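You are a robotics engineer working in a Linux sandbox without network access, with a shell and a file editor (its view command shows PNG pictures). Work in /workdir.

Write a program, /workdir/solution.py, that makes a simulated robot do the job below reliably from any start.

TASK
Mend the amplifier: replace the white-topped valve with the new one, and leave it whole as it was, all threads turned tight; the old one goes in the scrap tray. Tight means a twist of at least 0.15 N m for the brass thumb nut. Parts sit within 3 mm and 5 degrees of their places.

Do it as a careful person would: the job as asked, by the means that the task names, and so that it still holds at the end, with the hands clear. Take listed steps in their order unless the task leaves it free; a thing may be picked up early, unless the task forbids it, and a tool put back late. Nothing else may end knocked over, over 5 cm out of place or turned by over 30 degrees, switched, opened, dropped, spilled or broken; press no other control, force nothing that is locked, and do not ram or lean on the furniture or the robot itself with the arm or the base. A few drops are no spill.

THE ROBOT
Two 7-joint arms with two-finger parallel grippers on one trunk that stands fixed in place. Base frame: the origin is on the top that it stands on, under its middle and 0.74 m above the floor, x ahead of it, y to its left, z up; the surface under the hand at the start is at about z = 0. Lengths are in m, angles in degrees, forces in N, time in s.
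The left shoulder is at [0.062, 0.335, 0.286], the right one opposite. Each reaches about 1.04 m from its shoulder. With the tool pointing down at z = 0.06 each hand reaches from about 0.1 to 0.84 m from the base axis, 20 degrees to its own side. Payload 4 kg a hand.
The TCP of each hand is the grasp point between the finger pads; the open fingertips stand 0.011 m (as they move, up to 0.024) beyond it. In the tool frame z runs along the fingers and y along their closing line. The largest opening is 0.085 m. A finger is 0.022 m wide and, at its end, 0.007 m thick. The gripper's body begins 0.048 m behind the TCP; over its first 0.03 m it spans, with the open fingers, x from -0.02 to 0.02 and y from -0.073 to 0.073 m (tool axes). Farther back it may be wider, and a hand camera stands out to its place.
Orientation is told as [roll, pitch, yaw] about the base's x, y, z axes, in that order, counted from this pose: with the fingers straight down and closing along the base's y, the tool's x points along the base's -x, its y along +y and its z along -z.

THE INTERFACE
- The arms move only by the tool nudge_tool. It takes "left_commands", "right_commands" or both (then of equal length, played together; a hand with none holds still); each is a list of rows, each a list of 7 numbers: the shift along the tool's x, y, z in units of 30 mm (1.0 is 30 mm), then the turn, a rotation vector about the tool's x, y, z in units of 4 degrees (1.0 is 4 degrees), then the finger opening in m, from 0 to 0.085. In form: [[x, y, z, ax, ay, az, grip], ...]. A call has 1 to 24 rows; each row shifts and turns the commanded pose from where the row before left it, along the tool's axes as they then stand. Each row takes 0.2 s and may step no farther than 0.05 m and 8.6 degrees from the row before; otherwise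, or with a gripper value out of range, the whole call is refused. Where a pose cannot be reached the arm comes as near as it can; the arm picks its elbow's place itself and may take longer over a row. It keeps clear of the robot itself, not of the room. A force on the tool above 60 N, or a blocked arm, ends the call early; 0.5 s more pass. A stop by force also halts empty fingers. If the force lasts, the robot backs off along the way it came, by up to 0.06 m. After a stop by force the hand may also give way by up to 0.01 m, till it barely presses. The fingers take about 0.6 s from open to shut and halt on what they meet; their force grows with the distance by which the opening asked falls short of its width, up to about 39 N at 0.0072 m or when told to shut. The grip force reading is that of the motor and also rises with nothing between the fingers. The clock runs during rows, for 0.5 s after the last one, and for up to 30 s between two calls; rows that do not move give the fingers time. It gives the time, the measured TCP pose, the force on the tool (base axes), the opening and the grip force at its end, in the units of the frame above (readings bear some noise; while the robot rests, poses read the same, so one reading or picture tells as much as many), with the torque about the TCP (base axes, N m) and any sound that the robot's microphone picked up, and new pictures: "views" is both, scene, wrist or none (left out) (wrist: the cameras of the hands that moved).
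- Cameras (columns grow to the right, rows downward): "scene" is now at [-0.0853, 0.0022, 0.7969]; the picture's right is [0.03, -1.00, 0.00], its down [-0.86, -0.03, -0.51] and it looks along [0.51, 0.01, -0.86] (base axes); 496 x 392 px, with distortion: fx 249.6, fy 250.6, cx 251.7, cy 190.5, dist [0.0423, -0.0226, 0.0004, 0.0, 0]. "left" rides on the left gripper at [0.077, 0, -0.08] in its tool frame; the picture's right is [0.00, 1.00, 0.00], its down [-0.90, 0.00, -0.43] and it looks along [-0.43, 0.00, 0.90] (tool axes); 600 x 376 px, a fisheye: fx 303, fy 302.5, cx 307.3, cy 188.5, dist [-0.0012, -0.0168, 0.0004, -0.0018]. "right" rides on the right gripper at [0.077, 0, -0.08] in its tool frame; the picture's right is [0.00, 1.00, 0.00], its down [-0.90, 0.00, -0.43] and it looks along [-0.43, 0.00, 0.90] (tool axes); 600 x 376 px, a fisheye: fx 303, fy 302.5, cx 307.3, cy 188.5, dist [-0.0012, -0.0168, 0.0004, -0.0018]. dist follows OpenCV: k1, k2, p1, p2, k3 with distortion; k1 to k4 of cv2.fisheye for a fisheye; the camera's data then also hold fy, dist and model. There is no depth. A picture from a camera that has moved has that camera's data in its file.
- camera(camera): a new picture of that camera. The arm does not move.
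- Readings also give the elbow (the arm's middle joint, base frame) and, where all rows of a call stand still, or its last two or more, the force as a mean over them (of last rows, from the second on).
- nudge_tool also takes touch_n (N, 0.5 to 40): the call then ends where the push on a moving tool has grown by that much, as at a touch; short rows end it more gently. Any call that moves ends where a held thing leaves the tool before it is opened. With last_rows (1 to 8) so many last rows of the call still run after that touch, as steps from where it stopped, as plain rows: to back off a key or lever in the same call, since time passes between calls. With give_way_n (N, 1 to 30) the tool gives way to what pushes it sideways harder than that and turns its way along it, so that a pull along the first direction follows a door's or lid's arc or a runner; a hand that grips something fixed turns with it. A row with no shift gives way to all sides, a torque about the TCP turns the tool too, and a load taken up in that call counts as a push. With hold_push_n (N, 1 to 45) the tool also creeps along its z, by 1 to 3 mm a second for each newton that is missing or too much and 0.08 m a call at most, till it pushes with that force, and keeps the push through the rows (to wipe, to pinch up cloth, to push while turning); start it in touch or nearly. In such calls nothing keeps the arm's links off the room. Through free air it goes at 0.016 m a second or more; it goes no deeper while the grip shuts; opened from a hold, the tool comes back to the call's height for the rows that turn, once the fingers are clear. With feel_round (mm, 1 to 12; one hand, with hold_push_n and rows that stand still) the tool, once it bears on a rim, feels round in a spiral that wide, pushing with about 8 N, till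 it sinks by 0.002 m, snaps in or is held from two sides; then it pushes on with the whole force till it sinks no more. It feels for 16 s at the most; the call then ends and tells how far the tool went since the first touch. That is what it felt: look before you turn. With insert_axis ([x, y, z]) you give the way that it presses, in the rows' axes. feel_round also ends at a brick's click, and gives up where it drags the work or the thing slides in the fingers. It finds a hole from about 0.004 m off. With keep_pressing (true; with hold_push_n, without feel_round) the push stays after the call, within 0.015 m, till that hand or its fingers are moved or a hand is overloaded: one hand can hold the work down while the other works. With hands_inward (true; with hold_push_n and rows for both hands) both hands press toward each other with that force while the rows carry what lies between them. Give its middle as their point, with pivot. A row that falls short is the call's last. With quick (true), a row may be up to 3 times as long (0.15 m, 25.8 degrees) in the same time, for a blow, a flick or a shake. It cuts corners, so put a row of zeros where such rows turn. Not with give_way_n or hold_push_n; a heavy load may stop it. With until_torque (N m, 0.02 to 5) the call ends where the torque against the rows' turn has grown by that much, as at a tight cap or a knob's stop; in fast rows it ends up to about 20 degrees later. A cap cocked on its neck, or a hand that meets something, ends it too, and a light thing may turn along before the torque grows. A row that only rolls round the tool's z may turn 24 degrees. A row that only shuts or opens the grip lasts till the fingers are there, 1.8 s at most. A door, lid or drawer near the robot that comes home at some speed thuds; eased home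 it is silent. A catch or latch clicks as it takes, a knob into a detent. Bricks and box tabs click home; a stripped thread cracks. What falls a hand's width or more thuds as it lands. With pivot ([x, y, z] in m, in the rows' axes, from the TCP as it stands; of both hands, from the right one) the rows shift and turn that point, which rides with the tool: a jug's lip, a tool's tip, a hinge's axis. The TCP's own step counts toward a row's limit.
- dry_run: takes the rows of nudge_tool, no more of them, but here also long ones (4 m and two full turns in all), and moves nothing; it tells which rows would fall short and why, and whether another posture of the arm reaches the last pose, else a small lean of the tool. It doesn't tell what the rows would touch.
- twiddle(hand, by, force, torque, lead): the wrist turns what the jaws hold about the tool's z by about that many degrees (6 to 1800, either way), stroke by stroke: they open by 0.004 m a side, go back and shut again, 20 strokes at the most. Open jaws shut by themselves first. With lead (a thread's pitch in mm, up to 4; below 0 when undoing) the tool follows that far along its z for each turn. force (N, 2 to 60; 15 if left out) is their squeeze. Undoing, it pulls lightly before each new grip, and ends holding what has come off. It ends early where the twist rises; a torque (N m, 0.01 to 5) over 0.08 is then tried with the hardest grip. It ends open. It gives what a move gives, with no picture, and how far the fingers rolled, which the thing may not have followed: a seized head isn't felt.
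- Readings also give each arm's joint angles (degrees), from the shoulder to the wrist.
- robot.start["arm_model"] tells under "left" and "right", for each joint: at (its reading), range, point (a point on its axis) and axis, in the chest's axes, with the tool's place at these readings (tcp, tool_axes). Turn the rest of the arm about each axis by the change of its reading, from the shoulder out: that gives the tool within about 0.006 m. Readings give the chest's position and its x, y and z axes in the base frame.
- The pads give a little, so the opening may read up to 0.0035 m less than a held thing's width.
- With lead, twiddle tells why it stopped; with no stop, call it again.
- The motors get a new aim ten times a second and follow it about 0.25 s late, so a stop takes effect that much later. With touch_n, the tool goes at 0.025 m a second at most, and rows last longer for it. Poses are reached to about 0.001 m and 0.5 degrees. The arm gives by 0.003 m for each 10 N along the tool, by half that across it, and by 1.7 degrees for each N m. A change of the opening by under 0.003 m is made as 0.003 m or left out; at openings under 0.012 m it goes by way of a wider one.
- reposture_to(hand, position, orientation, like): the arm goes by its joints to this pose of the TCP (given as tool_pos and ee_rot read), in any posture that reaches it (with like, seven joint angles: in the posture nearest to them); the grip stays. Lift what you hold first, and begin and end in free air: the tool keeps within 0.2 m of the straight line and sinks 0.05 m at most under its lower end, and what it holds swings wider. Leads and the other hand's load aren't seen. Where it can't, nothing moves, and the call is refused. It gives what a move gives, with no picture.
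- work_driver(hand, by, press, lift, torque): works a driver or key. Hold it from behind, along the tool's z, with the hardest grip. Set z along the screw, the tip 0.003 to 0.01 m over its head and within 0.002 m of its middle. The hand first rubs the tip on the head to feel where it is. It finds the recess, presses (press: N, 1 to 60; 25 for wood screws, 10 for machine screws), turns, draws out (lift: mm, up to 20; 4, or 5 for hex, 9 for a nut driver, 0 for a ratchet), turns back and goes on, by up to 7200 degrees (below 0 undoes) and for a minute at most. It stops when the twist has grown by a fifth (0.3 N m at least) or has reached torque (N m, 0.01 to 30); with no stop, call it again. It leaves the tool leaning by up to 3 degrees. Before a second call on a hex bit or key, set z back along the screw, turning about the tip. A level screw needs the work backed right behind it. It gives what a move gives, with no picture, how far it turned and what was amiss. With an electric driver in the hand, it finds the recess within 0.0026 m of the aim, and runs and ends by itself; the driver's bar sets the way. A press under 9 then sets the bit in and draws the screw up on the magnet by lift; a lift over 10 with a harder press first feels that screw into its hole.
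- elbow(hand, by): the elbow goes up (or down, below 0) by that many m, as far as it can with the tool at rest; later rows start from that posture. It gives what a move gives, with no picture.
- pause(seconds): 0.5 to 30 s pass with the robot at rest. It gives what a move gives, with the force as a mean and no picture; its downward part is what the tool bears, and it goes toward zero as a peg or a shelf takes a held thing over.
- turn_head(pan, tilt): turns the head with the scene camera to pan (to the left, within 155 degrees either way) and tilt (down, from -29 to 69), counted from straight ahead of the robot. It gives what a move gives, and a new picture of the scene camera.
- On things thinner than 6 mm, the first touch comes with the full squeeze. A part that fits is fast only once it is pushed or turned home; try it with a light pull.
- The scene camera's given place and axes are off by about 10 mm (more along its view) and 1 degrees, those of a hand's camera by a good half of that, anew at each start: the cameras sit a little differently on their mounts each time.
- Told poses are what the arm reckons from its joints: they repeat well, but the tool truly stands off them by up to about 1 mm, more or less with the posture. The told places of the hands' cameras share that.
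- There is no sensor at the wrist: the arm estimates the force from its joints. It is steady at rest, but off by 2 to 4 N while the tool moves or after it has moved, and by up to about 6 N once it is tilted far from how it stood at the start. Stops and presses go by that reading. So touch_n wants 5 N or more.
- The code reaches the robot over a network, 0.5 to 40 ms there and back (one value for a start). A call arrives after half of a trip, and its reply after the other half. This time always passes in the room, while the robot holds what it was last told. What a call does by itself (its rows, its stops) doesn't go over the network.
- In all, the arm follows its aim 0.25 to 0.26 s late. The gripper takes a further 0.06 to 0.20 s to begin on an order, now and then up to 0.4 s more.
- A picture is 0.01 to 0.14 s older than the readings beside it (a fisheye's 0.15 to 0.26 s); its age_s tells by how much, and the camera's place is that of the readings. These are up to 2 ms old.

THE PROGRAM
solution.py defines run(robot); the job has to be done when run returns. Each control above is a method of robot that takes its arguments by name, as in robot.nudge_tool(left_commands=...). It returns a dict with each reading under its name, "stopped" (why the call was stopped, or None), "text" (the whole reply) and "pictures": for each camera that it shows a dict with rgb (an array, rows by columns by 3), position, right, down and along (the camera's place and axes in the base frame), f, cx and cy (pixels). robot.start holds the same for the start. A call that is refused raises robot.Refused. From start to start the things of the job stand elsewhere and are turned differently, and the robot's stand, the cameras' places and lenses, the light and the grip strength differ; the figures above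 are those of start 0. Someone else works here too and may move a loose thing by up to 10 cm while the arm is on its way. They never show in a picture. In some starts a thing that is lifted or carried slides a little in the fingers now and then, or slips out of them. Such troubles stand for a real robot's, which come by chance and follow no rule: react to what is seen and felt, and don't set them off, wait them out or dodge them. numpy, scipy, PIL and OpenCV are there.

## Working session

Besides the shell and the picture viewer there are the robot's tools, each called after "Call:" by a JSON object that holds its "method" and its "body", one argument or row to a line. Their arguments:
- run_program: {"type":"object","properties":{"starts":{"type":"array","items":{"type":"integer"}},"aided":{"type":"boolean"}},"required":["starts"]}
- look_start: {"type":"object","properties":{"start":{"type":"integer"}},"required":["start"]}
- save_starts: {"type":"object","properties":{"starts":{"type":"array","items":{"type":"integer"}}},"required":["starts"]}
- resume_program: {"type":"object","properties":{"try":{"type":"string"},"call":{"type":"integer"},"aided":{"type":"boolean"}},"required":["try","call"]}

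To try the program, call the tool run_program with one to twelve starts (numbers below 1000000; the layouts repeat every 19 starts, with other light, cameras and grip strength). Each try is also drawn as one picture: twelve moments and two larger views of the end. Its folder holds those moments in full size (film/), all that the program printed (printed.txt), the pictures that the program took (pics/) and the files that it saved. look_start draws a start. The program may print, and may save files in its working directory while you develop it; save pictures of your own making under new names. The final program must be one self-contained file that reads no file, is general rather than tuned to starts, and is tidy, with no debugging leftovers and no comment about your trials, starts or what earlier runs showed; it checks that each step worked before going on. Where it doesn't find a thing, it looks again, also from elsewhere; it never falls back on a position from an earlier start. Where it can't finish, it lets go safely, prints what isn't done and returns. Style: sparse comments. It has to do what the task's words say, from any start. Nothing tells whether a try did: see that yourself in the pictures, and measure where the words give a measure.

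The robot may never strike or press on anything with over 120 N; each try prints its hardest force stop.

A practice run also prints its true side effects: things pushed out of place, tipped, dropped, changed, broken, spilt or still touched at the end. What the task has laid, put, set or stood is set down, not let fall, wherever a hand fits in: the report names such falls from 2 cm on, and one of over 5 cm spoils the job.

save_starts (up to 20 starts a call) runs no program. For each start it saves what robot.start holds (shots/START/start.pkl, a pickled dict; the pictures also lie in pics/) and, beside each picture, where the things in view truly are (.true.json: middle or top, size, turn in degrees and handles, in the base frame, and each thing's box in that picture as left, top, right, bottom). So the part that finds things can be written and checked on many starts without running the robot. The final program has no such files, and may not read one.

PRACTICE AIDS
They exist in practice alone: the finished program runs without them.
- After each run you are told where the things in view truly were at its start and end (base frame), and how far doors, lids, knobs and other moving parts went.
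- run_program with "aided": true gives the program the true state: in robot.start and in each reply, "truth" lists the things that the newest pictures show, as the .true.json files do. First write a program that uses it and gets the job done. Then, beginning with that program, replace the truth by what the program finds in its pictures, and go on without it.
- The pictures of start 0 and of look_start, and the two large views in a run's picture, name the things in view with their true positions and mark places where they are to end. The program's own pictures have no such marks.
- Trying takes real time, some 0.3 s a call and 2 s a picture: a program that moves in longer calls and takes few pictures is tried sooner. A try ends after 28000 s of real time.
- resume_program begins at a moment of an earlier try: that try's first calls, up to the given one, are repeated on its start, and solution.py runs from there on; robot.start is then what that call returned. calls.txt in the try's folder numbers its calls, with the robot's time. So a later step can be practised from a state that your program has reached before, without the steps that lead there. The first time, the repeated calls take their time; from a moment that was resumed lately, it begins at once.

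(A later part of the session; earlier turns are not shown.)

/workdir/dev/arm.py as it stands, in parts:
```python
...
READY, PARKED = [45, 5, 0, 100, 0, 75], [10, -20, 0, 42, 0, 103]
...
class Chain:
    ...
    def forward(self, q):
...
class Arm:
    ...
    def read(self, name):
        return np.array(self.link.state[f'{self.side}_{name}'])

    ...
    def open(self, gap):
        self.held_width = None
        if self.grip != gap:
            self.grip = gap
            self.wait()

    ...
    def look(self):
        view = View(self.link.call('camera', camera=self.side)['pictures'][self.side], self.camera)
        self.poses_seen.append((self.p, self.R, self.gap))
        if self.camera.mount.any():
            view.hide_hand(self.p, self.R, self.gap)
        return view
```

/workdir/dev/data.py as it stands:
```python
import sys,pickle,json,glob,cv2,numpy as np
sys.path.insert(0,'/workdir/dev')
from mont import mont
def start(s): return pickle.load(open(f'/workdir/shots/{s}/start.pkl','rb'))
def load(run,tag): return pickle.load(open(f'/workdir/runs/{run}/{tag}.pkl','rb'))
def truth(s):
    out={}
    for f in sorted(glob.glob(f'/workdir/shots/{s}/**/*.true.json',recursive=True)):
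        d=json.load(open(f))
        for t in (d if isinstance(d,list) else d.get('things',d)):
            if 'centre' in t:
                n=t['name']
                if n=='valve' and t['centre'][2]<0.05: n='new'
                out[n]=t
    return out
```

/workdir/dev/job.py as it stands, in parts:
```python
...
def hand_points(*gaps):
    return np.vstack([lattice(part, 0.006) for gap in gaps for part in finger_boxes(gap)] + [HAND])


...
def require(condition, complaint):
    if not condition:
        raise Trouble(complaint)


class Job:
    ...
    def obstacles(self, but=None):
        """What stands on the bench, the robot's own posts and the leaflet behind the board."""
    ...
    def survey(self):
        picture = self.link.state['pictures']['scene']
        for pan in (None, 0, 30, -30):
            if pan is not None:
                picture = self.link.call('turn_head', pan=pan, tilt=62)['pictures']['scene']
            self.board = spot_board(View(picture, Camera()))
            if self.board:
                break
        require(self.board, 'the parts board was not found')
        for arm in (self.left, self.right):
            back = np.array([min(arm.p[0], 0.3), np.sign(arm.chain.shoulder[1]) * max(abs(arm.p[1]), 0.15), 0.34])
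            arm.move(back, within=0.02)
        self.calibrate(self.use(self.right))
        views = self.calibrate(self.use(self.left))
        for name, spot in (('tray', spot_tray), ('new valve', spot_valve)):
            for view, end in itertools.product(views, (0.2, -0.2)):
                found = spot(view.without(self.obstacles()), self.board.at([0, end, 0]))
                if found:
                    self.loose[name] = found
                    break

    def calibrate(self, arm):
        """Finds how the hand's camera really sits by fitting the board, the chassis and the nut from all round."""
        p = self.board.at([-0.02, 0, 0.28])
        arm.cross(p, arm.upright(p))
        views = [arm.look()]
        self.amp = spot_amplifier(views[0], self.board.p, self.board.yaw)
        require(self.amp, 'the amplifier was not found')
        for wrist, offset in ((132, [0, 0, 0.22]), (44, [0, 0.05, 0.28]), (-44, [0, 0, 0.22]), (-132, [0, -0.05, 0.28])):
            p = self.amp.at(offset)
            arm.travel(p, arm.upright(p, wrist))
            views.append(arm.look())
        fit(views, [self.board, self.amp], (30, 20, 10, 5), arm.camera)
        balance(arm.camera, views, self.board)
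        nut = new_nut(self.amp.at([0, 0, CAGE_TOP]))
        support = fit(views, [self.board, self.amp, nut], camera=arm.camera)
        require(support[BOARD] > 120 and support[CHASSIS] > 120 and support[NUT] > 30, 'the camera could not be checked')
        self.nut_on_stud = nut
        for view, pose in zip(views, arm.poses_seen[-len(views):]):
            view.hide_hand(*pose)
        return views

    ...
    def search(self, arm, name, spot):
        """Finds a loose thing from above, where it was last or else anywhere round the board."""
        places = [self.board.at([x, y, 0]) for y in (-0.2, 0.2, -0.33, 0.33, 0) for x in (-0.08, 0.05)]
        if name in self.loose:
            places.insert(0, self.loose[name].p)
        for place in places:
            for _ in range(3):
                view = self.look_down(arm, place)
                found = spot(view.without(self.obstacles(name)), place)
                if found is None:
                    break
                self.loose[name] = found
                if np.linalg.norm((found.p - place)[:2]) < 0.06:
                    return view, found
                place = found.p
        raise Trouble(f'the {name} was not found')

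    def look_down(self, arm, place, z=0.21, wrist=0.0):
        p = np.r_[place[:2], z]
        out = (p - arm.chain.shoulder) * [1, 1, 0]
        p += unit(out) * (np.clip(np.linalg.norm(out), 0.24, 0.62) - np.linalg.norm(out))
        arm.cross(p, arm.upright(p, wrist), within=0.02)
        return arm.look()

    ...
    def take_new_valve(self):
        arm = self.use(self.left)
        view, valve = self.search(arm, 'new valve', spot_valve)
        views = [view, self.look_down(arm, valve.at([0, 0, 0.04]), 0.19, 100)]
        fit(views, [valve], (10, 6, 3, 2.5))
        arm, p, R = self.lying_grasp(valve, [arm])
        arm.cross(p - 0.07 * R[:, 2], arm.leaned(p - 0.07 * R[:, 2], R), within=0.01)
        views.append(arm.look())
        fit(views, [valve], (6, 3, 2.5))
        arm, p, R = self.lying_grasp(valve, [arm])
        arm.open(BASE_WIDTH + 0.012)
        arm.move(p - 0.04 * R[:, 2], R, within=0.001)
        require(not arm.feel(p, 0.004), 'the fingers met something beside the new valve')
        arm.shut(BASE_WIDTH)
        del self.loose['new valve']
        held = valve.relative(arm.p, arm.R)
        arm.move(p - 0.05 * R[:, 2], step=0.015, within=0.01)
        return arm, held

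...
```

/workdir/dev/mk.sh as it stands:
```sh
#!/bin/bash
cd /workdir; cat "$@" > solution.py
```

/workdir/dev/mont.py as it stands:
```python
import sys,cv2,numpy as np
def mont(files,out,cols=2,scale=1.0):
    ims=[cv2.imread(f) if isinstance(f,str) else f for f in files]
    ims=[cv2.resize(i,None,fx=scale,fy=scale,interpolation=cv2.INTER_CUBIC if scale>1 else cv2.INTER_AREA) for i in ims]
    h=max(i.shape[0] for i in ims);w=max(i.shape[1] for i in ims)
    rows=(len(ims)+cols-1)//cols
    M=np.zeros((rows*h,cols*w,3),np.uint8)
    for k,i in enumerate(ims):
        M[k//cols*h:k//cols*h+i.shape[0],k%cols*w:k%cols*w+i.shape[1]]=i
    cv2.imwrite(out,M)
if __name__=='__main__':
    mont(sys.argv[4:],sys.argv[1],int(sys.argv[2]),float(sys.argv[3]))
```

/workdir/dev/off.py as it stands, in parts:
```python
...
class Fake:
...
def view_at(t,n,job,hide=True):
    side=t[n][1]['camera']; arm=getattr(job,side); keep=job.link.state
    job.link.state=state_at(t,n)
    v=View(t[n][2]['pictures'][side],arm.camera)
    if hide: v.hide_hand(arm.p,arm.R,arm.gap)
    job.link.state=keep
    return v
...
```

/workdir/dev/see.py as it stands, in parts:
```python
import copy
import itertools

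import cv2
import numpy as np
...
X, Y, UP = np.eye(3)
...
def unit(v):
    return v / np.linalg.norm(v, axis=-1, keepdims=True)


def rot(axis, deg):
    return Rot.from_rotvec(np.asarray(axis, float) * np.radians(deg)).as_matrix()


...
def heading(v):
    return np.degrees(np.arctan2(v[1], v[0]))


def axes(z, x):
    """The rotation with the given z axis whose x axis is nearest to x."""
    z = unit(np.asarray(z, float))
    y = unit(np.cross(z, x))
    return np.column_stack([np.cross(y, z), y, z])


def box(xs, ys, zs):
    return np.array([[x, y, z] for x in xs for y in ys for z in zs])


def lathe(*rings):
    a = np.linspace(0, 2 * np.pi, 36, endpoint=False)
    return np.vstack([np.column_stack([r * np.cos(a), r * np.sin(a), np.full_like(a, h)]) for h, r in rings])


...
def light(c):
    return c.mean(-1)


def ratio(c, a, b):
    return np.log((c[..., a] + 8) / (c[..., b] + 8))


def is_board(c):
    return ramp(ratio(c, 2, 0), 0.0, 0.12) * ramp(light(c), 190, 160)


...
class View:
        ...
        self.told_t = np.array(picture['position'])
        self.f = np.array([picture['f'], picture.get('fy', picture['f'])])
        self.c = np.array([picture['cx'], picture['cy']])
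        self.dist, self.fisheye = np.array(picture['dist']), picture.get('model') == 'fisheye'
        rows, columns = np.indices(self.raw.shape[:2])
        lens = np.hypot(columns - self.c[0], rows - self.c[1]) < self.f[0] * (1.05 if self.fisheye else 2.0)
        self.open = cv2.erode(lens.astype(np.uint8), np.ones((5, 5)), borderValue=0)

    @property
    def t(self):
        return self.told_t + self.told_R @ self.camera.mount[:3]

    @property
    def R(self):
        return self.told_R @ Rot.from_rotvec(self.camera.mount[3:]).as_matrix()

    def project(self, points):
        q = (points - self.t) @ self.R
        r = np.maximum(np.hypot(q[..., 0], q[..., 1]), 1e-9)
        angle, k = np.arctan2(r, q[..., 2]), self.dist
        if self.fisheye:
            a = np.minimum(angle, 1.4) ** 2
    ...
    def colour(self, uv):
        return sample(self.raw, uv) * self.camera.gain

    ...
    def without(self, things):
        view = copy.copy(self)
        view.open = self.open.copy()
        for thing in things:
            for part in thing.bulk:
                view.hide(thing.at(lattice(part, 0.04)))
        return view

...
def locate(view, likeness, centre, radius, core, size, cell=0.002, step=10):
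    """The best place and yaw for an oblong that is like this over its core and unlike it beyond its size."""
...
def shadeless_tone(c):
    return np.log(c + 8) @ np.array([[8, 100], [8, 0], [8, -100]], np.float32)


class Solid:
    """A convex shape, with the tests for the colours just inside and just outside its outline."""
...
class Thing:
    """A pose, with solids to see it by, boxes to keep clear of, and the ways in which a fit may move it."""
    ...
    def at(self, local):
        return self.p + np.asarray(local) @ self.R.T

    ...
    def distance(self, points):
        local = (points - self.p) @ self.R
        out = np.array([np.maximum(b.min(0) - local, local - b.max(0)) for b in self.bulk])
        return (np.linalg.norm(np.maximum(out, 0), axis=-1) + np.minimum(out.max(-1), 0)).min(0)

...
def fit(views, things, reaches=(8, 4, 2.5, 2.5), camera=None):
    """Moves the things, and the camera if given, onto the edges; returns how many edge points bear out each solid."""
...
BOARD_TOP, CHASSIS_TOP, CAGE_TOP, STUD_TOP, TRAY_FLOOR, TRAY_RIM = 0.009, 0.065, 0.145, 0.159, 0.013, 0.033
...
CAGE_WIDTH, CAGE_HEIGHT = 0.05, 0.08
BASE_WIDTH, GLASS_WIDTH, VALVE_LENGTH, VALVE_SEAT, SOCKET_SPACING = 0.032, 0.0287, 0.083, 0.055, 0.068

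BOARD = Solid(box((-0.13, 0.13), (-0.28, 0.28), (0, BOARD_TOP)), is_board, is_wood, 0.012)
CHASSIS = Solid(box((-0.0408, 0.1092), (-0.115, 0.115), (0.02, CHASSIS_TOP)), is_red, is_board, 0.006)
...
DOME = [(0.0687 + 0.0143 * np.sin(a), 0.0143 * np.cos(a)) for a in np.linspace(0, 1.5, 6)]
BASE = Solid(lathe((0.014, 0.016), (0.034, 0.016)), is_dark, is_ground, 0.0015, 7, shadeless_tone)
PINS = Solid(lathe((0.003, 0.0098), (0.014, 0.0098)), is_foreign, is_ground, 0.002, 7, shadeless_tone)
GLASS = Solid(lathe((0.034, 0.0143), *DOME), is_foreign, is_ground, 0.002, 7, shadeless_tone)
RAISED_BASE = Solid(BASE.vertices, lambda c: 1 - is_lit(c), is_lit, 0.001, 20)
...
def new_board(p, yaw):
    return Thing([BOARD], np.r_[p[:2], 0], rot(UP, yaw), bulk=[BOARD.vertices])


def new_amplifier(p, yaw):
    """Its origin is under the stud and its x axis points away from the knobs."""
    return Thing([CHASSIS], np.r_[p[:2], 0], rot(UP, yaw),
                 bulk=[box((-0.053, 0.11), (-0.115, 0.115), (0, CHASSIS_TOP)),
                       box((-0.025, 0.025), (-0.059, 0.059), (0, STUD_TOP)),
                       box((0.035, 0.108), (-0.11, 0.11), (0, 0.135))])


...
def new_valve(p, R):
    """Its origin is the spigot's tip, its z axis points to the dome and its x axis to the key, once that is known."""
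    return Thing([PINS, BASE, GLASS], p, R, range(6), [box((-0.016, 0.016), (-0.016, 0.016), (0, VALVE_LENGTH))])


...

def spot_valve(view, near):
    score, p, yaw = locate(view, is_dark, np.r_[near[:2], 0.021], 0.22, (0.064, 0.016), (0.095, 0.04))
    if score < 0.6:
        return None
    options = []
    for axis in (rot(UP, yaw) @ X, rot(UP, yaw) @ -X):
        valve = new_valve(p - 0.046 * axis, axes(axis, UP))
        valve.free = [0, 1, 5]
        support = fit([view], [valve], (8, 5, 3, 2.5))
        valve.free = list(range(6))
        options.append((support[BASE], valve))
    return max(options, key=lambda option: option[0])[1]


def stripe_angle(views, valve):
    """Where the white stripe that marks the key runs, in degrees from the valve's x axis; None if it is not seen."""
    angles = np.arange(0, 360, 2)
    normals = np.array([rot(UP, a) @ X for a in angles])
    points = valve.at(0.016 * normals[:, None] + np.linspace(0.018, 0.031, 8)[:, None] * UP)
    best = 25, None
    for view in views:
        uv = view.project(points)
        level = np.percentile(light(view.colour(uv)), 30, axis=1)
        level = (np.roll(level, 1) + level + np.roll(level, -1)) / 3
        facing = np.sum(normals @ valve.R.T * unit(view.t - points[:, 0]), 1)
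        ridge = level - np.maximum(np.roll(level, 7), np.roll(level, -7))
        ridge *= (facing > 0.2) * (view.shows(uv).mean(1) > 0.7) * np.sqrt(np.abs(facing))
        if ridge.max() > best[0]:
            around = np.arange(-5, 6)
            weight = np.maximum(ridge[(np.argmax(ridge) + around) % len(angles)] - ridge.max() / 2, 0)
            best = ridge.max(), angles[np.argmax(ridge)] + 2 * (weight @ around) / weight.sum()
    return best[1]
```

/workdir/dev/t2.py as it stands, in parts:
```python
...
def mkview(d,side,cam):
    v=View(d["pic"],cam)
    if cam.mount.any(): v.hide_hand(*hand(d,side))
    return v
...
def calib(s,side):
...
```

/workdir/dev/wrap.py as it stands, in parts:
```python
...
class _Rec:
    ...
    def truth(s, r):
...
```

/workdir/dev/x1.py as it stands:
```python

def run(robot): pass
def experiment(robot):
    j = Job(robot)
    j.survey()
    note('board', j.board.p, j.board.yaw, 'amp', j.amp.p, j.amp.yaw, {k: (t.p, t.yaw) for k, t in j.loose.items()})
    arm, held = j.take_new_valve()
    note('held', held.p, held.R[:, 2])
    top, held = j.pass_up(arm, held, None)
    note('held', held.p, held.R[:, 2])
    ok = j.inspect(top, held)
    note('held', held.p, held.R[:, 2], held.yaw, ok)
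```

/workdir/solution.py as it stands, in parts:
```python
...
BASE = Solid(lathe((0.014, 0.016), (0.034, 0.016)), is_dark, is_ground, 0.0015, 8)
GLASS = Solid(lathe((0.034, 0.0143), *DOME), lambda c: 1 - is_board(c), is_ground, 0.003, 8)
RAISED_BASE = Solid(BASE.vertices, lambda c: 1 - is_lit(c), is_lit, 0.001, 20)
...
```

```bash
cd /workdir; python - <<'E'
s=open('dev/see.py').read()
s=s.replace("    return np.log(c + 8) @ np.array([[8, 100], [8, 0], [8, -100]], np.float32)\n","    return np.stack([light(c), 80 * ratio(c, 0, 2)], -1)\n")
s=s.replace("*DOME), is_foreign, is_ground","*DOME), lambda c: 1 - is_board(c), is_ground")
old=s[s.index("def spot_valve"):s.index("def stripe_angle")]
new='''def settle(valve, board):
    """Lays the valve down as it would rest on the board, the bench or the step between them."""
    h = np.r_[0.003, np.linspace(0.014, 0.074, 31)]
    radius = np.where(h < 0.01, 0.0098, np.where(h < 0.0341, 0.016, 0.0143))
    under = valve.at(h[:, None] * UP) * [1, 1, 0] + BOARD_TOP * UP
    lowest = radius + BOARD_TOP * (board.distance(under) < 0.001)
    height, slope = min(((lowest - s * (h - VALVE_MIDDLE)).max(), s) for s in np.linspace(-0.3, 0.3, 61))
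    middle = np.r_[valve.at(VALVE_MIDDLE * UP)[:2], height]
    valve.R = axes(unit(valve.R[:, 2] * [1, 1, 0]) + slope * UP, UP)
    valve.p = middle - VALVE_MIDDLE * valve.R[:, 2]


def brownness(views, valve, low, high):
    rings = lathe(*((h, 0.015) for h in np.linspace(low, high, 6)))
    normals = unit(rings * [1, 1, 0]) @ valve.R.T
    seen = [v.colour(v.project(valve.at(rings[normals @ unit(v.t - valve.p) > 0.3]))) for v in views]
    return np.median(ratio(np.vstack(seen), 0, 1))


def fit_lying_valve(views, middle, axis, board):
    """Fits it either way round; the brown base tells which is right."""
    options = []
    for way in (axis, -axis):
        valve = new_valve(middle - VALVE_MIDDLE * way, axes(way, UP))
        valve.free = [0, 1, 5]
        for reaches in ((12, 8), (5, 3), (2.5,)):
            settle(valve, board)
            support = fit(views, [valve], reaches)
        lead = brownness(views, valve, 0.016, 0.032) - brownness(views, valve, 0.04, 0.07)
        options.append((lead + 0.002 * support[BASE] / len(views), sum(support.values()), valve))
    _, support, valve = max(options, key=lambda option: option[0])
    return valve if support > 25 * len(views) else None


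def spot_valve(view, near, board):
    score, p, yaw = locate(view, is_dark, np.r_[near[:2], 0.021], 0.22, (0.064, 0.016), (0.095, 0.04))
    return fit_lying_valve([view], p, rot(UP, yaw) @ X, board) if score > 0.75 else None


'''
s=s.replace(old,new)
s=s.replace("BOARD = Solid(","VALVE_MIDDLE = 0.04\n\nBOARD = Solid(",1).replace("0.055, 0.068\n\nVALVE_MIDDLE","0.055, 0.068\nVALVE_MIDDLE")
open('dev/see.py','w').write(s)
E
cd dev; cat > t7.py <<'E'
from t2 import *
import off,see
sets=[]
for s in (1,3,4,8,9,13):
    cam,vs,board,amp,nut,sup,S=calib(s,'left')
    V=[mkview(load(f'012_start{s}',f'v{i}'),'left',cam) for i in range(4)]
    a=new_amplifier(amp.p,amp.yaw)
    blk=Thing([],board.at([-0.064,-0.2,0]),board.R,bulk=[box((-0.022,0.022),(-0.022,0.022),(0,0.025))])
    sets.append((s,[v.without([a,blk]) for v in V+vs],new_board(board.p,board.yaw)))
f=off.Fake('016_start0'); j=off.Job(f); j.survey()
sets.append((0,[off.view_at(f.t,n,j).without(j.obstacles('new valve')) for n in (29,31,25,27,21,33)],j.board))
for s,V,board in sets:
    c=np.array(truth(s)['new']['centre']); out=[]
    d=lambda valve: 'None' if valve is None else f"{((valve.at([0,0,0.0415])-c)*1000).round(1)} h{heading(valve.R[:,2]):.0f} t{np.degrees(np.arccos(valve.R[2,2])):.0f}"
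    t=time.time()
    one=[spot_valve(v,c+[0.02,0.02,0],board) for v in V]
    print(s,truth(s)['new']['tilt'],' | '.join(d(x) for x in one),round(time.time()-t,1))
    print('      ',' | '.join(d(fit_lying_valve([V[i] for i in idx],one[0].at(0.04*UP),one[0].R[:,2],board)) for idx in ((0,2),(0,1),(0,1,2,3))))
E
python t7.py
```

```text
Traceback (most recent call last):
  File "/workdir/dev/t7.py", line 10, in <module>
    f=off.Fake('016_start0'); j=off.Job(f); j.survey()
                                            ~~~~~~~~^^
  File "job.py", line 72, in survey
    found = spot(view.without(self.obstacles()), self.board.at([0, end, 0]))
TypeError: spot_valve() missing 1 required positional argument: 'board'
```

```bash
cd /workdir; python - <<'E'
s=open('dev/see.py').read()
s=s.replace('''    @property
    def yaw(self):''','''    @property
    def middle(self):
        return self.at(self.bulk[0].mean(0))

    @property
    def yaw(self):''')
s=s.replace("def spot_valve(view, near, board):","def spot_valve(board, view, near):")
s=s.replace("import copy\nimport itertools\n","import copy\nimport itertools\nfrom functools import partial\n")
open('dev/see.py','w').write(s)
s=open('dev/job.py').read()
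s=s.replace("('new valve', spot_valve)):","('new valve', partial(spot_valve, self.board))):")
s=s.replace("places.insert(0, self.loose[name].p)","places.insert(0, self.loose[name].middle)")
s=s.replace("np.linalg.norm((found.p - place)[:2]) < 0.06","np.linalg.norm((found.middle - place)[:2]) < 0.06").replace("place = found.p","place = found.middle")
s=s.replace("""        view, valve = self.search(arm, 'new valve', spot_valve)
        views = [view, self.look_down(arm, valve.at([0, 0, 0.04]), 0.19, 100)]
        fit(views, [valve], (10, 6, 3, 2.5))
""","""        view, valve = self.search(arm, 'new valve', partial(spot_valve, self.board))
""").replace("""        views.append(arm.look())
        fit(views, [valve], (6, 3, 2.5))
        arm, p, R = self.lying""","""        valve = fit_lying_valve([view, arm.look()], valve.middle, valve.R[:, 2], self.board)
        require(valve, 'the new valve is not where it was')
        arm, p, R = self.lying""")
open('dev/job.py','w').write(s)
E
cd dev; sed -i 's/spot_valve(v,c+\[0.02,0.02,0\],board)/spot_valve(board,v,c+[0.02,0.02,0])/' t7.py; python t7.py
```

```text
1 92 [ 0.8  0.9 -0.3] h51 t92 | [ 0.7  1.1 -0.3] h50 t92 | [ 0.5  2.2 -0.3] h53 t92 | [ 1.   0.2 -0.3] h50 t92 | [ 0.8 -0.8 -0.3] h53 t92 | None | [-0.1 -0.2 -0.3] h51 t92 | [-0.3  0.2 -0.3] h51 t92 0.8
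       [ 0.4  1.1 -0.3] h52 t92 | [ 0.8  1.1 -0.3] h50 t92 | [ 0.7  0.9 -0.3] h50 t92
3 82 [ 0.1 -0.1  0.9] h91 t82 | [-0.4 -1.9  0.8] h96 t82 | [ 0.3 -0.7  0.9] h93 t82 | [-0.  -0.9  0.9] h92 t82 | [1.2 1.7 1.1] h91 t81 | None | [2.3 1.  1.1] h90 t81 | [2.  1.2 1.1] h90 t81 0.7
       [ 0.3 -0.5  0.9] h92 t82 | [ 0.3 -0.6  0.9] h92 t82 | [ 0.3 -0.7  0.9] h92 t82
4 92 [ 0.6 -0.8  0.7] h117 t92 | [ 0.4 -1.   0.7] h116 t92 | [ 0.3 -0.5  0.7] h116 t92 | [ 0.6 -0.6  0.7] h116 t92 | None | None | None | [0.5 3.1 0.7] h108 t92 0.7
       [ 0.4 -0.8  0.7] h116 t92 | [ 0.5 -0.9  0.7] h116 t92 | [ 0.4 -0.9  0.7] h116 t92
8 78 [1.2 0.2 0. ] h-39 t80 | [ 0.6 -0.1  0. ] h-39 t80 | [0.7 0.1 0. ] h-40 t80 | [ 1.6 -0.4  0. ] h-39 t80 | [ 0.7 -0.8 -0.2] h-41 t80 | None | [-0.8 -2.2 -0.2] h-42 t80 | [-0.6 -1.8 -0.2] h-41 t80 0.8
       [0.8 0.3 0. ] h-39 t80 | [0.6 0.2 0. ] h-39 t80 | [0.8 0.1 0. ] h-39 t80
9 94 [-1.2 -0.2  0.7] h75 t92 | [-0.8  0.3  0.7] h75 t92 | [-1.4  0.2  0.7] h76 t92 | [-0.2 -0.3  0.7] h76 t92 | [-4.  -1.1  0.7] h77 t92 | None | [-3.6 -0.4  0.7] h75 t92 | [-4.2 -0.6  0.7] h76 t92 0.8
       [-1.3 -0.1  0.7] h76 t92 | [-0.9  0.2  0.7] h75 t92 | [-1.1  0.1  0.7] h76 t92
13 92 [-1.   0.1 -0.3] h-151 t92 | [-1.2 -0.  -0.3] h-151 t92 | [ 0.2  1.1 -0.3] h-151 t92 | [ 0.1 -0.3 -0.3] h-150 t92 | [-0.3 -0.8 -0.3] h-150 t92 | None | [ 0.1 -2.5 -0.3] h-149 t92 | [ 0.9 -0.  -0.3] h-152 t92 0.8
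       [-0.   0.9 -0.3] h-151 t92 | [-1.2 -0.  -0.3] h-151 t92 | [-0.6  0.3 -0.3] h-151 t92
0 92 [-1.6 -1.4 -0.3] h69 t92 | [-3.  -0.2 -0.3] h69 t92 | [-2.5 -8.8 -0.3] h69 t92 | [-2.  -6.6 -0.3] h67 t92 | [-1.6 -8.8 -0.3] h63 t92 | [ 0.6 -1.7 -0.3] h69 t92 0.6
       [-0.9 -0.9 -0.3] h69 t92 | [-1.8 -0.7 -0.3] h69 t92 | [-1.3 -0.8 -0.3] h69 t92
```

```bash
cd /workdir; dev/mk.sh dev/see.py dev/arm.py dev/job.py dev/x1.py dev/wrap.py
```

```text
(no output)
```

Call:
{"method": "run_program", "body": {
  "starts": [3,0],
  "aided": true
}}

```text
start 3: the program ran to its end; ended at 29 s after 16 calls; force stops 1, the hardest at 71 N; side effects: none; picture: runs/017_start3/film.png
truly, at the start (base frame, m): black valve cage middle [0.221, -0.01, 0.105], turned -90.0 degrees; valve middle [0.221, 0.024, 0.097], turned -90.0 degrees; valve middle [0.182, -0.313, 0.019], turned -12.0 degrees; brass thumb nut middle [0.221, -0.01, 0.152], turned -90.0 degrees; white-topped valve middle [0.221, -0.044, 0.097], turned -90.0 degrees; scrap tray top [0.185, 0.195, 0.013], turned -90.0 degrees; amplifier leaflet middle [0.498, -0.012, 0.133], turned -91.0 degrees; valve amplifier middle [0.249, -0.01, 0.084], turned -90.0 degrees; blue parts board middle [0.245, -0.01, 0.013], turned -90.0 degrees; scrap tray middle [0.185, 0.195, 0.021], turned -90.0 degrees
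truly, at the end (base frame, m): black valve cage middle [0.221, -0.01, 0.105], turned -90.0 degrees; valve middle [0.221, 0.024, 0.097], turned -90.0 degrees; valve middle [0.182, -0.313, 0.019], turned -12.0 degrees; brass thumb nut middle [0.221, -0.01, 0.152], turned -90.0 degrees; white-topped valve middle [0.221, -0.044, 0.097], turned -90.0 degrees; scrap tray top [0.185, 0.195, 0.013], turned -90.0 degrees
.swing(PARKED, self.q[6])
    ~~~~~~~~~~^^^^^^^^^^^^^^^^^^^
  File "solution.py", line 658, in swing
    raise Trouble(stopped)
<run_path>.Trouble: stopped (right hand): the force on the tool passed its limit at 71 N (the readings are from after the stop); the commanded pose is now the measured one

start 0: the program ran to its end; ended at 102 s after 58 calls; force stops 0; side effects: amp valve is still touched; picture: runs/017_start0/film.png
truly, at the start (base frame, m): black valve cage middle [0.321, -0.01, 0.105], turned -90.0 degrees; valve middle [0.321, 0.024, 0.097], turned -90.0 degrees; valve middle [0.323, -0.225, 0.025], turned 68.0 degrees; brass thumb nut middle [0.321, -0.01, 0.152], turned -90.0 degrees; white-topped valve middle [0.321, -0.044, 0.097], turned -90.0 degrees; scrap tray top [0.285, 0.195, 0.013], turned -90.0 degrees; valve amplifier middle [0.349, -0.01, 0.084], turned -90.0 degrees; scrap tray middle [0.285, 0.195, 0.021], turned -90.0 degrees; blue parts board middle [0.345, -0.01, 0.013], turned -90.0 degrees; amplifier leaflet middle [0.6, -0.034, 0.133], turned -88.0 degrees
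truly, at the end (base frame, m): black valve cage middle [0.321, -0.01, 0.105], turned -90.0 degrees; valve middle [0.321, 0.024, 0.097], turned -90.0 degrees; valve middle [0.329, -0.019, 0.302], turned -179.0 degrees; brass thumb nut middle [0.321, -0.01, 0.152], turned -90.0 degrees; white-topped valve middle [0.321, -0.044, 0.097], turned -90.0 degrees; scrap tray top [0.285, 0.195, 0.013], turned -90.0 degrees; valve amplifier middle [0.349, -0.01, 0.084], turned -90.0 degrees; blue parts board middle [0.345, -0.01, 0.013], turned -90.0 degrees; scrap tray middle [0.285, 0.195, 0.021], turned -90.0 degrees; amplifier leaflet middle [0.6, -0.034, 0.133], turned -88.0 degrees
```

```bash
cd /workdir; sed -n '9,$p' runs/017_start3/log.txt | cut -c1-260;  sed -n '36,$p' runs/017_start0/log.txt | cut -c1-260
```

```text
1 1.5 experiment.survey.move L4  [299.5,150.2,340.0] [0.0,-0.3,0.0] F[0.4,-0.6,1.4] g85.2 q[-2,-1,-38,101,-0,79,144] 
2 2.2 experiment.survey.move R1  [300.4,-206.2,339.6] [-0.1,0.0,0.1] F[-0.2,1.1,0.6] g85.2 q[84,-10,48,107,8,80,142] 
3 3.9 use.park.cross.travel L2  [300.1,89.7,314.1] [0.0,0.2,-4.9] F[-0.4,0.3,0.6] g85.2 q[6,8,-44,99,6,75,134] 
4 7.8 survey.use.park.swing L {'like': '[10,-20,0,42,0,103,134]'} [283.9,289.2,795.5] [-45.9,-34.5,51.2] F[2.5,1.2,3.4] g85.2 q[11,-20,-0,42,1,103,133] 
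5 11.4 survey.calibrate.cross.travel R15  [218.5,-27.1,279.9] [-0.2,0.1,-117.0] F[-0.7,-0.7,0.9] g85.2 q[89,7,31,106,-4,69,6] 
6  experiment.survey.calibrate.look R 
7 15.7 experiment.survey.calibrate.travel R18  [210.8,-10.1,219.7] [-0.2,0.0,17.7] F[-0.6,-0.1,1.0] g85.2 q[74,12,11,110,-3,58,136] 
8  experiment.survey.calibrate.look R 
9 18.4 experiment.survey.calibrate.travel R11  [208.1,39.6,280.9] [0.0,-0.1,-67.2] F[-0.6,-1.5,0.1] g85.2 q[88,14,26,96,-6,71,52] 
10  experiment.survey.calibrate.look R 
11 21.3 experiment.survey.calibrate.travel R12  [210.5,-10.8,221.1] [0.0,-0.3,-158.4] F[-0.3,0.5,1.4] g85.2 q[97,14,40,111,-10,59,-31] 
12  experiment.survey.calibrate.look R 
13 24.2 experiment.survey.calibrate.travel R12  [213.7,-60.5,280.8] [-0.1,-0.1,109.3] F[-1.1,1.3,-0.2] g85.2 q[110,2,52,111,-2,68,-128] 
14  experiment.survey.calibrate.look R 
15 25.5 use.park.cross.travel R3  [299.7,-89.4,315.3] [0.1,-0.2,97.1] F[-0.6,0.9,0.7] g85.2 q[103,7,66,102,-7,76,-118] 
16 28.9 survey.use.park.swing R {'like': '[10,-20,0,42,0,103,-118]'} [401.2,-201.8,593.7] [-21.1,-17.0,85.7] F[3.5,-0.3,-5.3] g84.7 q[42,-6,23,64,-4,96,-117] stops so far: 1, the hardest at 71 N | stopped (right hand): the force on the tool passed its limit at
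Traceback (most recent call last):
  File "solution.py", line 1240, in run
    try: globals().get('experiment', _run)(rec)
         ~~~~~~~~~~~~~~~~~~~~~~~~~~~~~~~~~^^^^^
  File "solution.py", line 1175, in experiment
    j.survey()
    ~~~~~~~~^^
  File "solution.py", line 791, in survey
    views = self.calibrate(self.use(self.left))
                           ~~~~~~~~^^^^^^^^^^^
  File "solution.py", line 762, in use
    self.other(arm).park()
    ~~~~~~~~~~~~~~~~~~~~^^
  File "solution.py", line 683, in park
    self.swing(PARKED, self.q[6])
    ~~~~~~~~~~^^^^^^^^^^^^^^^^^^^
  File "solution.py", line 658, in swing
    raise Trouble(stopped)
<run_path>.Trouble: stopped (right hand): the force on the tool passed its limit at 71 N (the readings are from after the stop); the commanded pose is now the measured one

cpu 1.00955806
board [ 0.3458 -0.0099  0.    ] -0.1763331483025531 amp [ 0.3218 -0.0101  0.    ] -0.49746386913001595 {'tray': (array([0.2834, 0.1991, 0.    ]), np.float64(0.0)), 'new valve': (array([ 0.3041, -0.2651,  0.0264]), np.float64(66.53788783971994))}
28 51.9 search.look_down.cross.travel L19  [320.3,-226.0,209.3] [-0.1,-0.2,114.6] F[-2.1,-0.2,0.3] g85.2 q[63,47,-6,54,4,80,-2] 
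29  take_new_valve.search.look_down.look L 
30 54.7 experiment.take_new_valve.cross.travel L7  [337.7,-256.5,210.8] [8.9,4.8,67.0] F[-0.3,-0.2,0.7] g85.2 q[56,59,-18,31,6,95,48] 
31 56.2 experiment.take_new_valve.cross.travel L3  [337.2,-256.2,110.0] [12.2,2.0,67.1] F[-0.2,-0.2,0.4] g85.2 q[56,66,-17,34,6,89,48] 
32  experiment.take_new_valve.look L 
33 58.0 experiment.take_new_valve.open.wait L1  [337.2,-256.3,110.0] [12.1,2.0,67.1] F[-0.2,-0.4,0.2] g44.0 q[56,66,-17,34,6,89,48] 
34 58.9 experiment.take_new_valve.move L2  [340.4,-245.5,81.2] [23.8,2.3,70.7] F[0.0,-0.2,0.2] g44.4 q[55,80,-19,10,2,107,49] 
35 59.7 experiment.take_new_valve.move.arrive L1  [339.1,-245.1,77.9] [24.0,2.1,70.7] F[-0.2,0.4,-0.8] g44.0 q[55,80,-19,11,2,106,49] 
36 60.4 experiment.take_new_valve.move.arrive L1  [340.0,-245.2,78.4] [24.0,2.1,70.2] F[0.5,-0.9,0.0] g44.0 q[55,81,-19,9,2,108,49] 
37 63.2 experiment.take_new_valve.feel L11 {'touch_n': 7} [324.5,-241.8,43.3] [24.0,2.1,70.2] F[0.0,-0.5,-0.2] g44.0 q[54,78,-19,24,2,96,49] 
38 64.6 experiment.take_new_valve.shut.wait L1  [324.5,-241.8,43.2] [24.0,2.1,70.2] F[0.3,-0.5,0.3] g32.5 q[54,78,-19,24,2,96,49] 
        T valve [323,-225,25] 67.0 92
39 66.1 experiment.take_new_valve.move L4  [343.5,-246.2,87.9] [24.1,2.6,70.4] F[-0.1,0.2,-0.7] g32.5 q[56,83,-19,2,1,113,49] 
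        T valve [341,-230,70] 66.0 93
held [0.024  0.0002 0.0195] [-1.      0.005   0.0059]
40 68.0 pass_up.cross.rise.move L7  [344.8,-246.0,240.2] [15.5,10.8,69.4] F[-0.4,0.0,-0.9] g32.5 q[52,59,-15,26,-5,101,51] 
        T valve [344,-234,219] 108.0 101
41 73.4 experiment.pass_up.cross.travel L24  [333.7,-10.2,254.7] [41.0,-65.2,-145.4] F[-0.6,0.1,1.8] g32.5 q[-0,32,-12,126,-79,67,-7] 
        T valve [324,-32,262] 53.0 25
42 74.7 experiment.pass_up.cross.travel L3  [332.0,19.6,256.3] [0.8,-70.7,-91.2] F[-1.9,1.2,2.2] g32.5 q[-4,27,-10,137,-88,66,-16] 
        T valve [331,-4,264] 64.0 19
43 75.8 experiment.pass_up.open.wait R1  [283.7,-289.2,795.5] [-50.1,-26.5,79.5] F[3.6,-1.9,-0.2] g55.9 q[8,-20,0,42,-2,103,-122] 
44 82.5 experiment.pass_up.cross.swing R {'like': '[36,3,0,92,-16,73,-3]'} [328.5,-27.6,386.2] [-17.2,10.1,-151.4] F[0.5,-0.8,0.3] g55.9 q[32,3,-4,93,-16,73,-3] 
45 83.5 experiment.pass_up.cross.travel R2  [331.7,-33.8,346.5] [-17.0,9.4,-151.4] F[0.7,-0.6,0.4] g56.4 q[31,4,-4,99,-17,67,-0] 
46  experiment.pass_up.look R 
47  experiment.pass_up.look L 
48 86.5 experiment.pass_up.feel R12 {'touch_n': 7} [331.9,-13.4,289.6] [-17.0,9.4,-151.3] F[0.5,-0.2,0.5] g55.9 q[33,8,-6,105,-17,56,-0] 
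49 87.7 experiment.pass_up.shut.wait R1  [331.7,-13.2,289.9] [-17.1,9.5,-151.4] F[-0.2,0.0,0.5] g28.4 q[33,8,-6,105,-17,56,-0] 
        T valve [331,-5,264] 64.0 19
50 88.8 experiment.pass_up.open.wait L1  [331.9,19.0,256.3] [1.0,-70.7,-91.5] F[-1.9,1.3,3.5] g56.4 q[-4,28,-10,137,-88,66,-16] 
51 90.3 experiment.pass_up.move L5  [332.1,85.6,279.6] [1.2,-70.6,-91.6] F[-1.1,-0.5,3.2] g56.4 q[-14,23,-5,136,-73,74,-22] 
held [ 0.0007 -0.      0.0665] [-0.0049  0.0018 -1.    ]
52 91.1 experiment.inspect.cross.travel L1  [332.5,79.0,277.6] [-0.5,-70.2,-90.1] F[-0.7,0.6,2.9] g56.4 q[-13,23,-6,136,-74,73,-23] 
53 94.6 experiment.inspect.travel R15  [329.5,-28.2,327.9] [-1.7,-19.5,96.0] F[0.5,0.9,-1.4] g28.4 q[38,4,3,101,-18,64,-114] 
        T valve [329,-19,302] -47.0 18
54  experiment.inspect.look L 
55 98.2 experiment.inspect.travel R15  [329.6,-28.2,327.5] [-17.1,9.7,-150.9] F[-0.2,-1.5,-0.6] g28.4 q[32,5,-5,101,-17,63,0] 
        T valve [329,-19,302] 65.0 19
56  experiment.inspect.look L 
57 101.8 experiment.inspect.travel R15  [329.8,-28.3,327.4] [16.2,11.1,-32.9] F[0.9,-0.8,0.3] g28.4 q[30,5,-6,101,-17,63,115] 
        T valve [329,-19,302] -179.0 21
58  experiment.inspect.look L 
held [0.0009 0.0005 0.0665] [-0.0049  0.0018 -1.    ] 52.36641004458608 True
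cpu 3.360385378
```

```bash
cd /workdir; ls runs/017_start3/film; cat > /tmp/a.py <<'E'
exec(open('/workdir/dev/off.py').read())
f=Fake('017_start3'); j=Job(f); a=j.right
pts=hand_points(0.085)
def reach(q0,q1):
    out=[]
    for q in np.linspace(q0,q1,30):
        p,R,P,_=a.chain.forward(q)
        h=p+pts@R.T
        links=np.vstack([np.linspace(P[3],P[5],20),np.linspace(P[5],p-0.15*R[:,2],10)])
        h=np.vstack([h]+[links+0.048*d for d in (X,unit(X+UP),unit(X-UP))])
        h=h[h[:,2]>0.67]
        out.append(h[:,0].max() if len(h) else 0)
    return np.array(out)
q=np.array([42,-6,23,64,-4,96,-117.]); print(reach(q,q)[0])
print(reach(np.array([103,7,66,102,-7,76,-118.]),np.r_[PARKED,-118]).round(2))
for R_,P_ in ((READY,PARKED),([50,-5,0,110,0,75],[20,-25,0,45,0,105]),([50,-5,0,110,0,75],[25,-30,0,48,0,108]),([50,-8,0,113,0,75],[20,-30,0,55,0,100])):
    print(a.chain.forward(np.r_[R_,0])[0],a.chain.forward(np.r_[P_,0])[0],a.chain.forward(np.r_[P_,0])[2][[3,5]],[reach(np.r_[R_,w],np.r_[P_,w]).max().round(3) for w in (-140,-70,0,70,140)])
E
python /tmp/a.py; cd runs/017_start3/film; python ../../../dev/mont.py /workdir/v/a.png 2 1 $(ls | tail -4)
```

```text
00_0s.png
01_0s.png
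02_8s.png
03_8s.png
04_16s.png
05_16s.png
06_21s.png
07_21s.png
08_29s.png
09_29s.png
10_29s.png
11_29s.png
0.4499830835743991
[0.28 0.35 0.36 0.36 0.38 0.38 0.38 0.39 0.39 0.4  0.4  0.4  0.4  0.41 0.41 0.41 0.43 0.45 0.45 0.45 0.44 0.43 0.42 0.41 0.4  0.39 0.37 0.36 0.34 0.32]
[ 0.2999 -0.0883  0.3141] [ 0.284  -0.2891  0.7953] [[-0.0806 -0.3603  0.6813]
 [ 0.0343 -0.3334  0.9728]] [np.float64(0.436), np.float64(0.44), np.float64(0.45), np.float64(0.436), np.float64(0.4)]
[ 0.2308 -0.1245  0.3141] [ 0.232  -0.266   0.7852] [[-0.105  -0.3959  0.6672]
 [-0.0062 -0.3529  0.9627]] [np.float64(0.365), np.float64(0.378), np.float64(0.378), np.float64(0.365), np.float64(0.324)]
[ 0.2308 -0.1245  0.3141] [ 0.184  -0.2708  0.7674] [[-0.1282 -0.4238  0.6503]
 [-0.0428 -0.3768  0.9493]] [np.float64(0.334), np.float64(0.348), np.float64(0.351), np.float64(0.334), np.float64(0.292)]
[ 0.2167 -0.1413  0.3116] [ 0.2252 -0.2685  0.7577] [[-0.1356 -0.4071  0.6503]
 [-0.013  -0.3554  0.9352]] [np.float64(0.344), np.float64(0.352), np.float64(0.358), np.float64(0.344), np.float64(0.301)]
```

View /workdir/runs/017_start3/film.png

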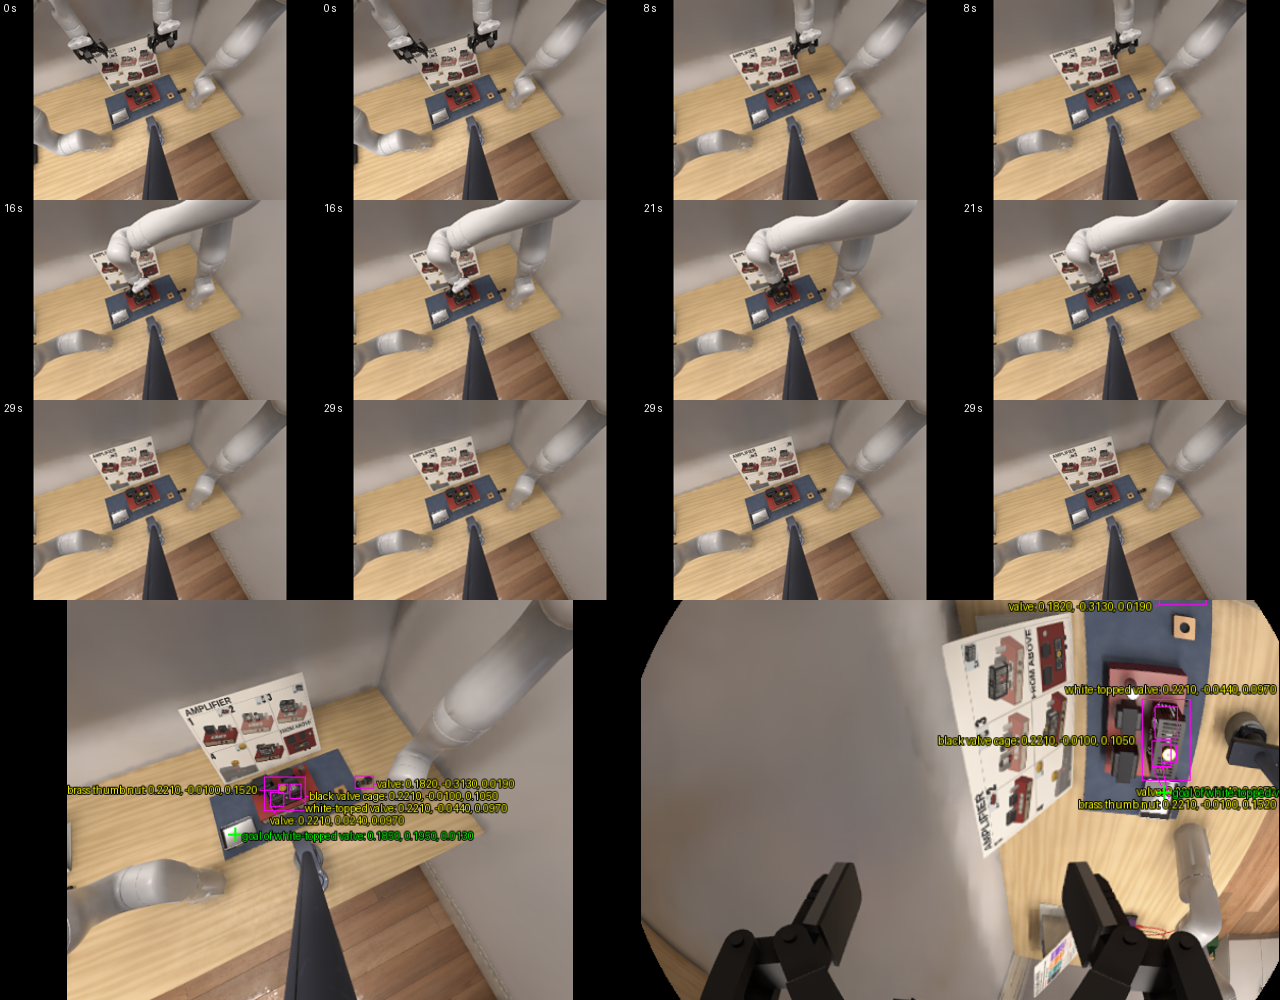

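```bash
cd /workdir; cd runs/017_start0/pics; python ../../../dev/mont.py /workdir/v/a.png 2 1 $(ls *.png | tail -6)
```

```text
(no output)
```

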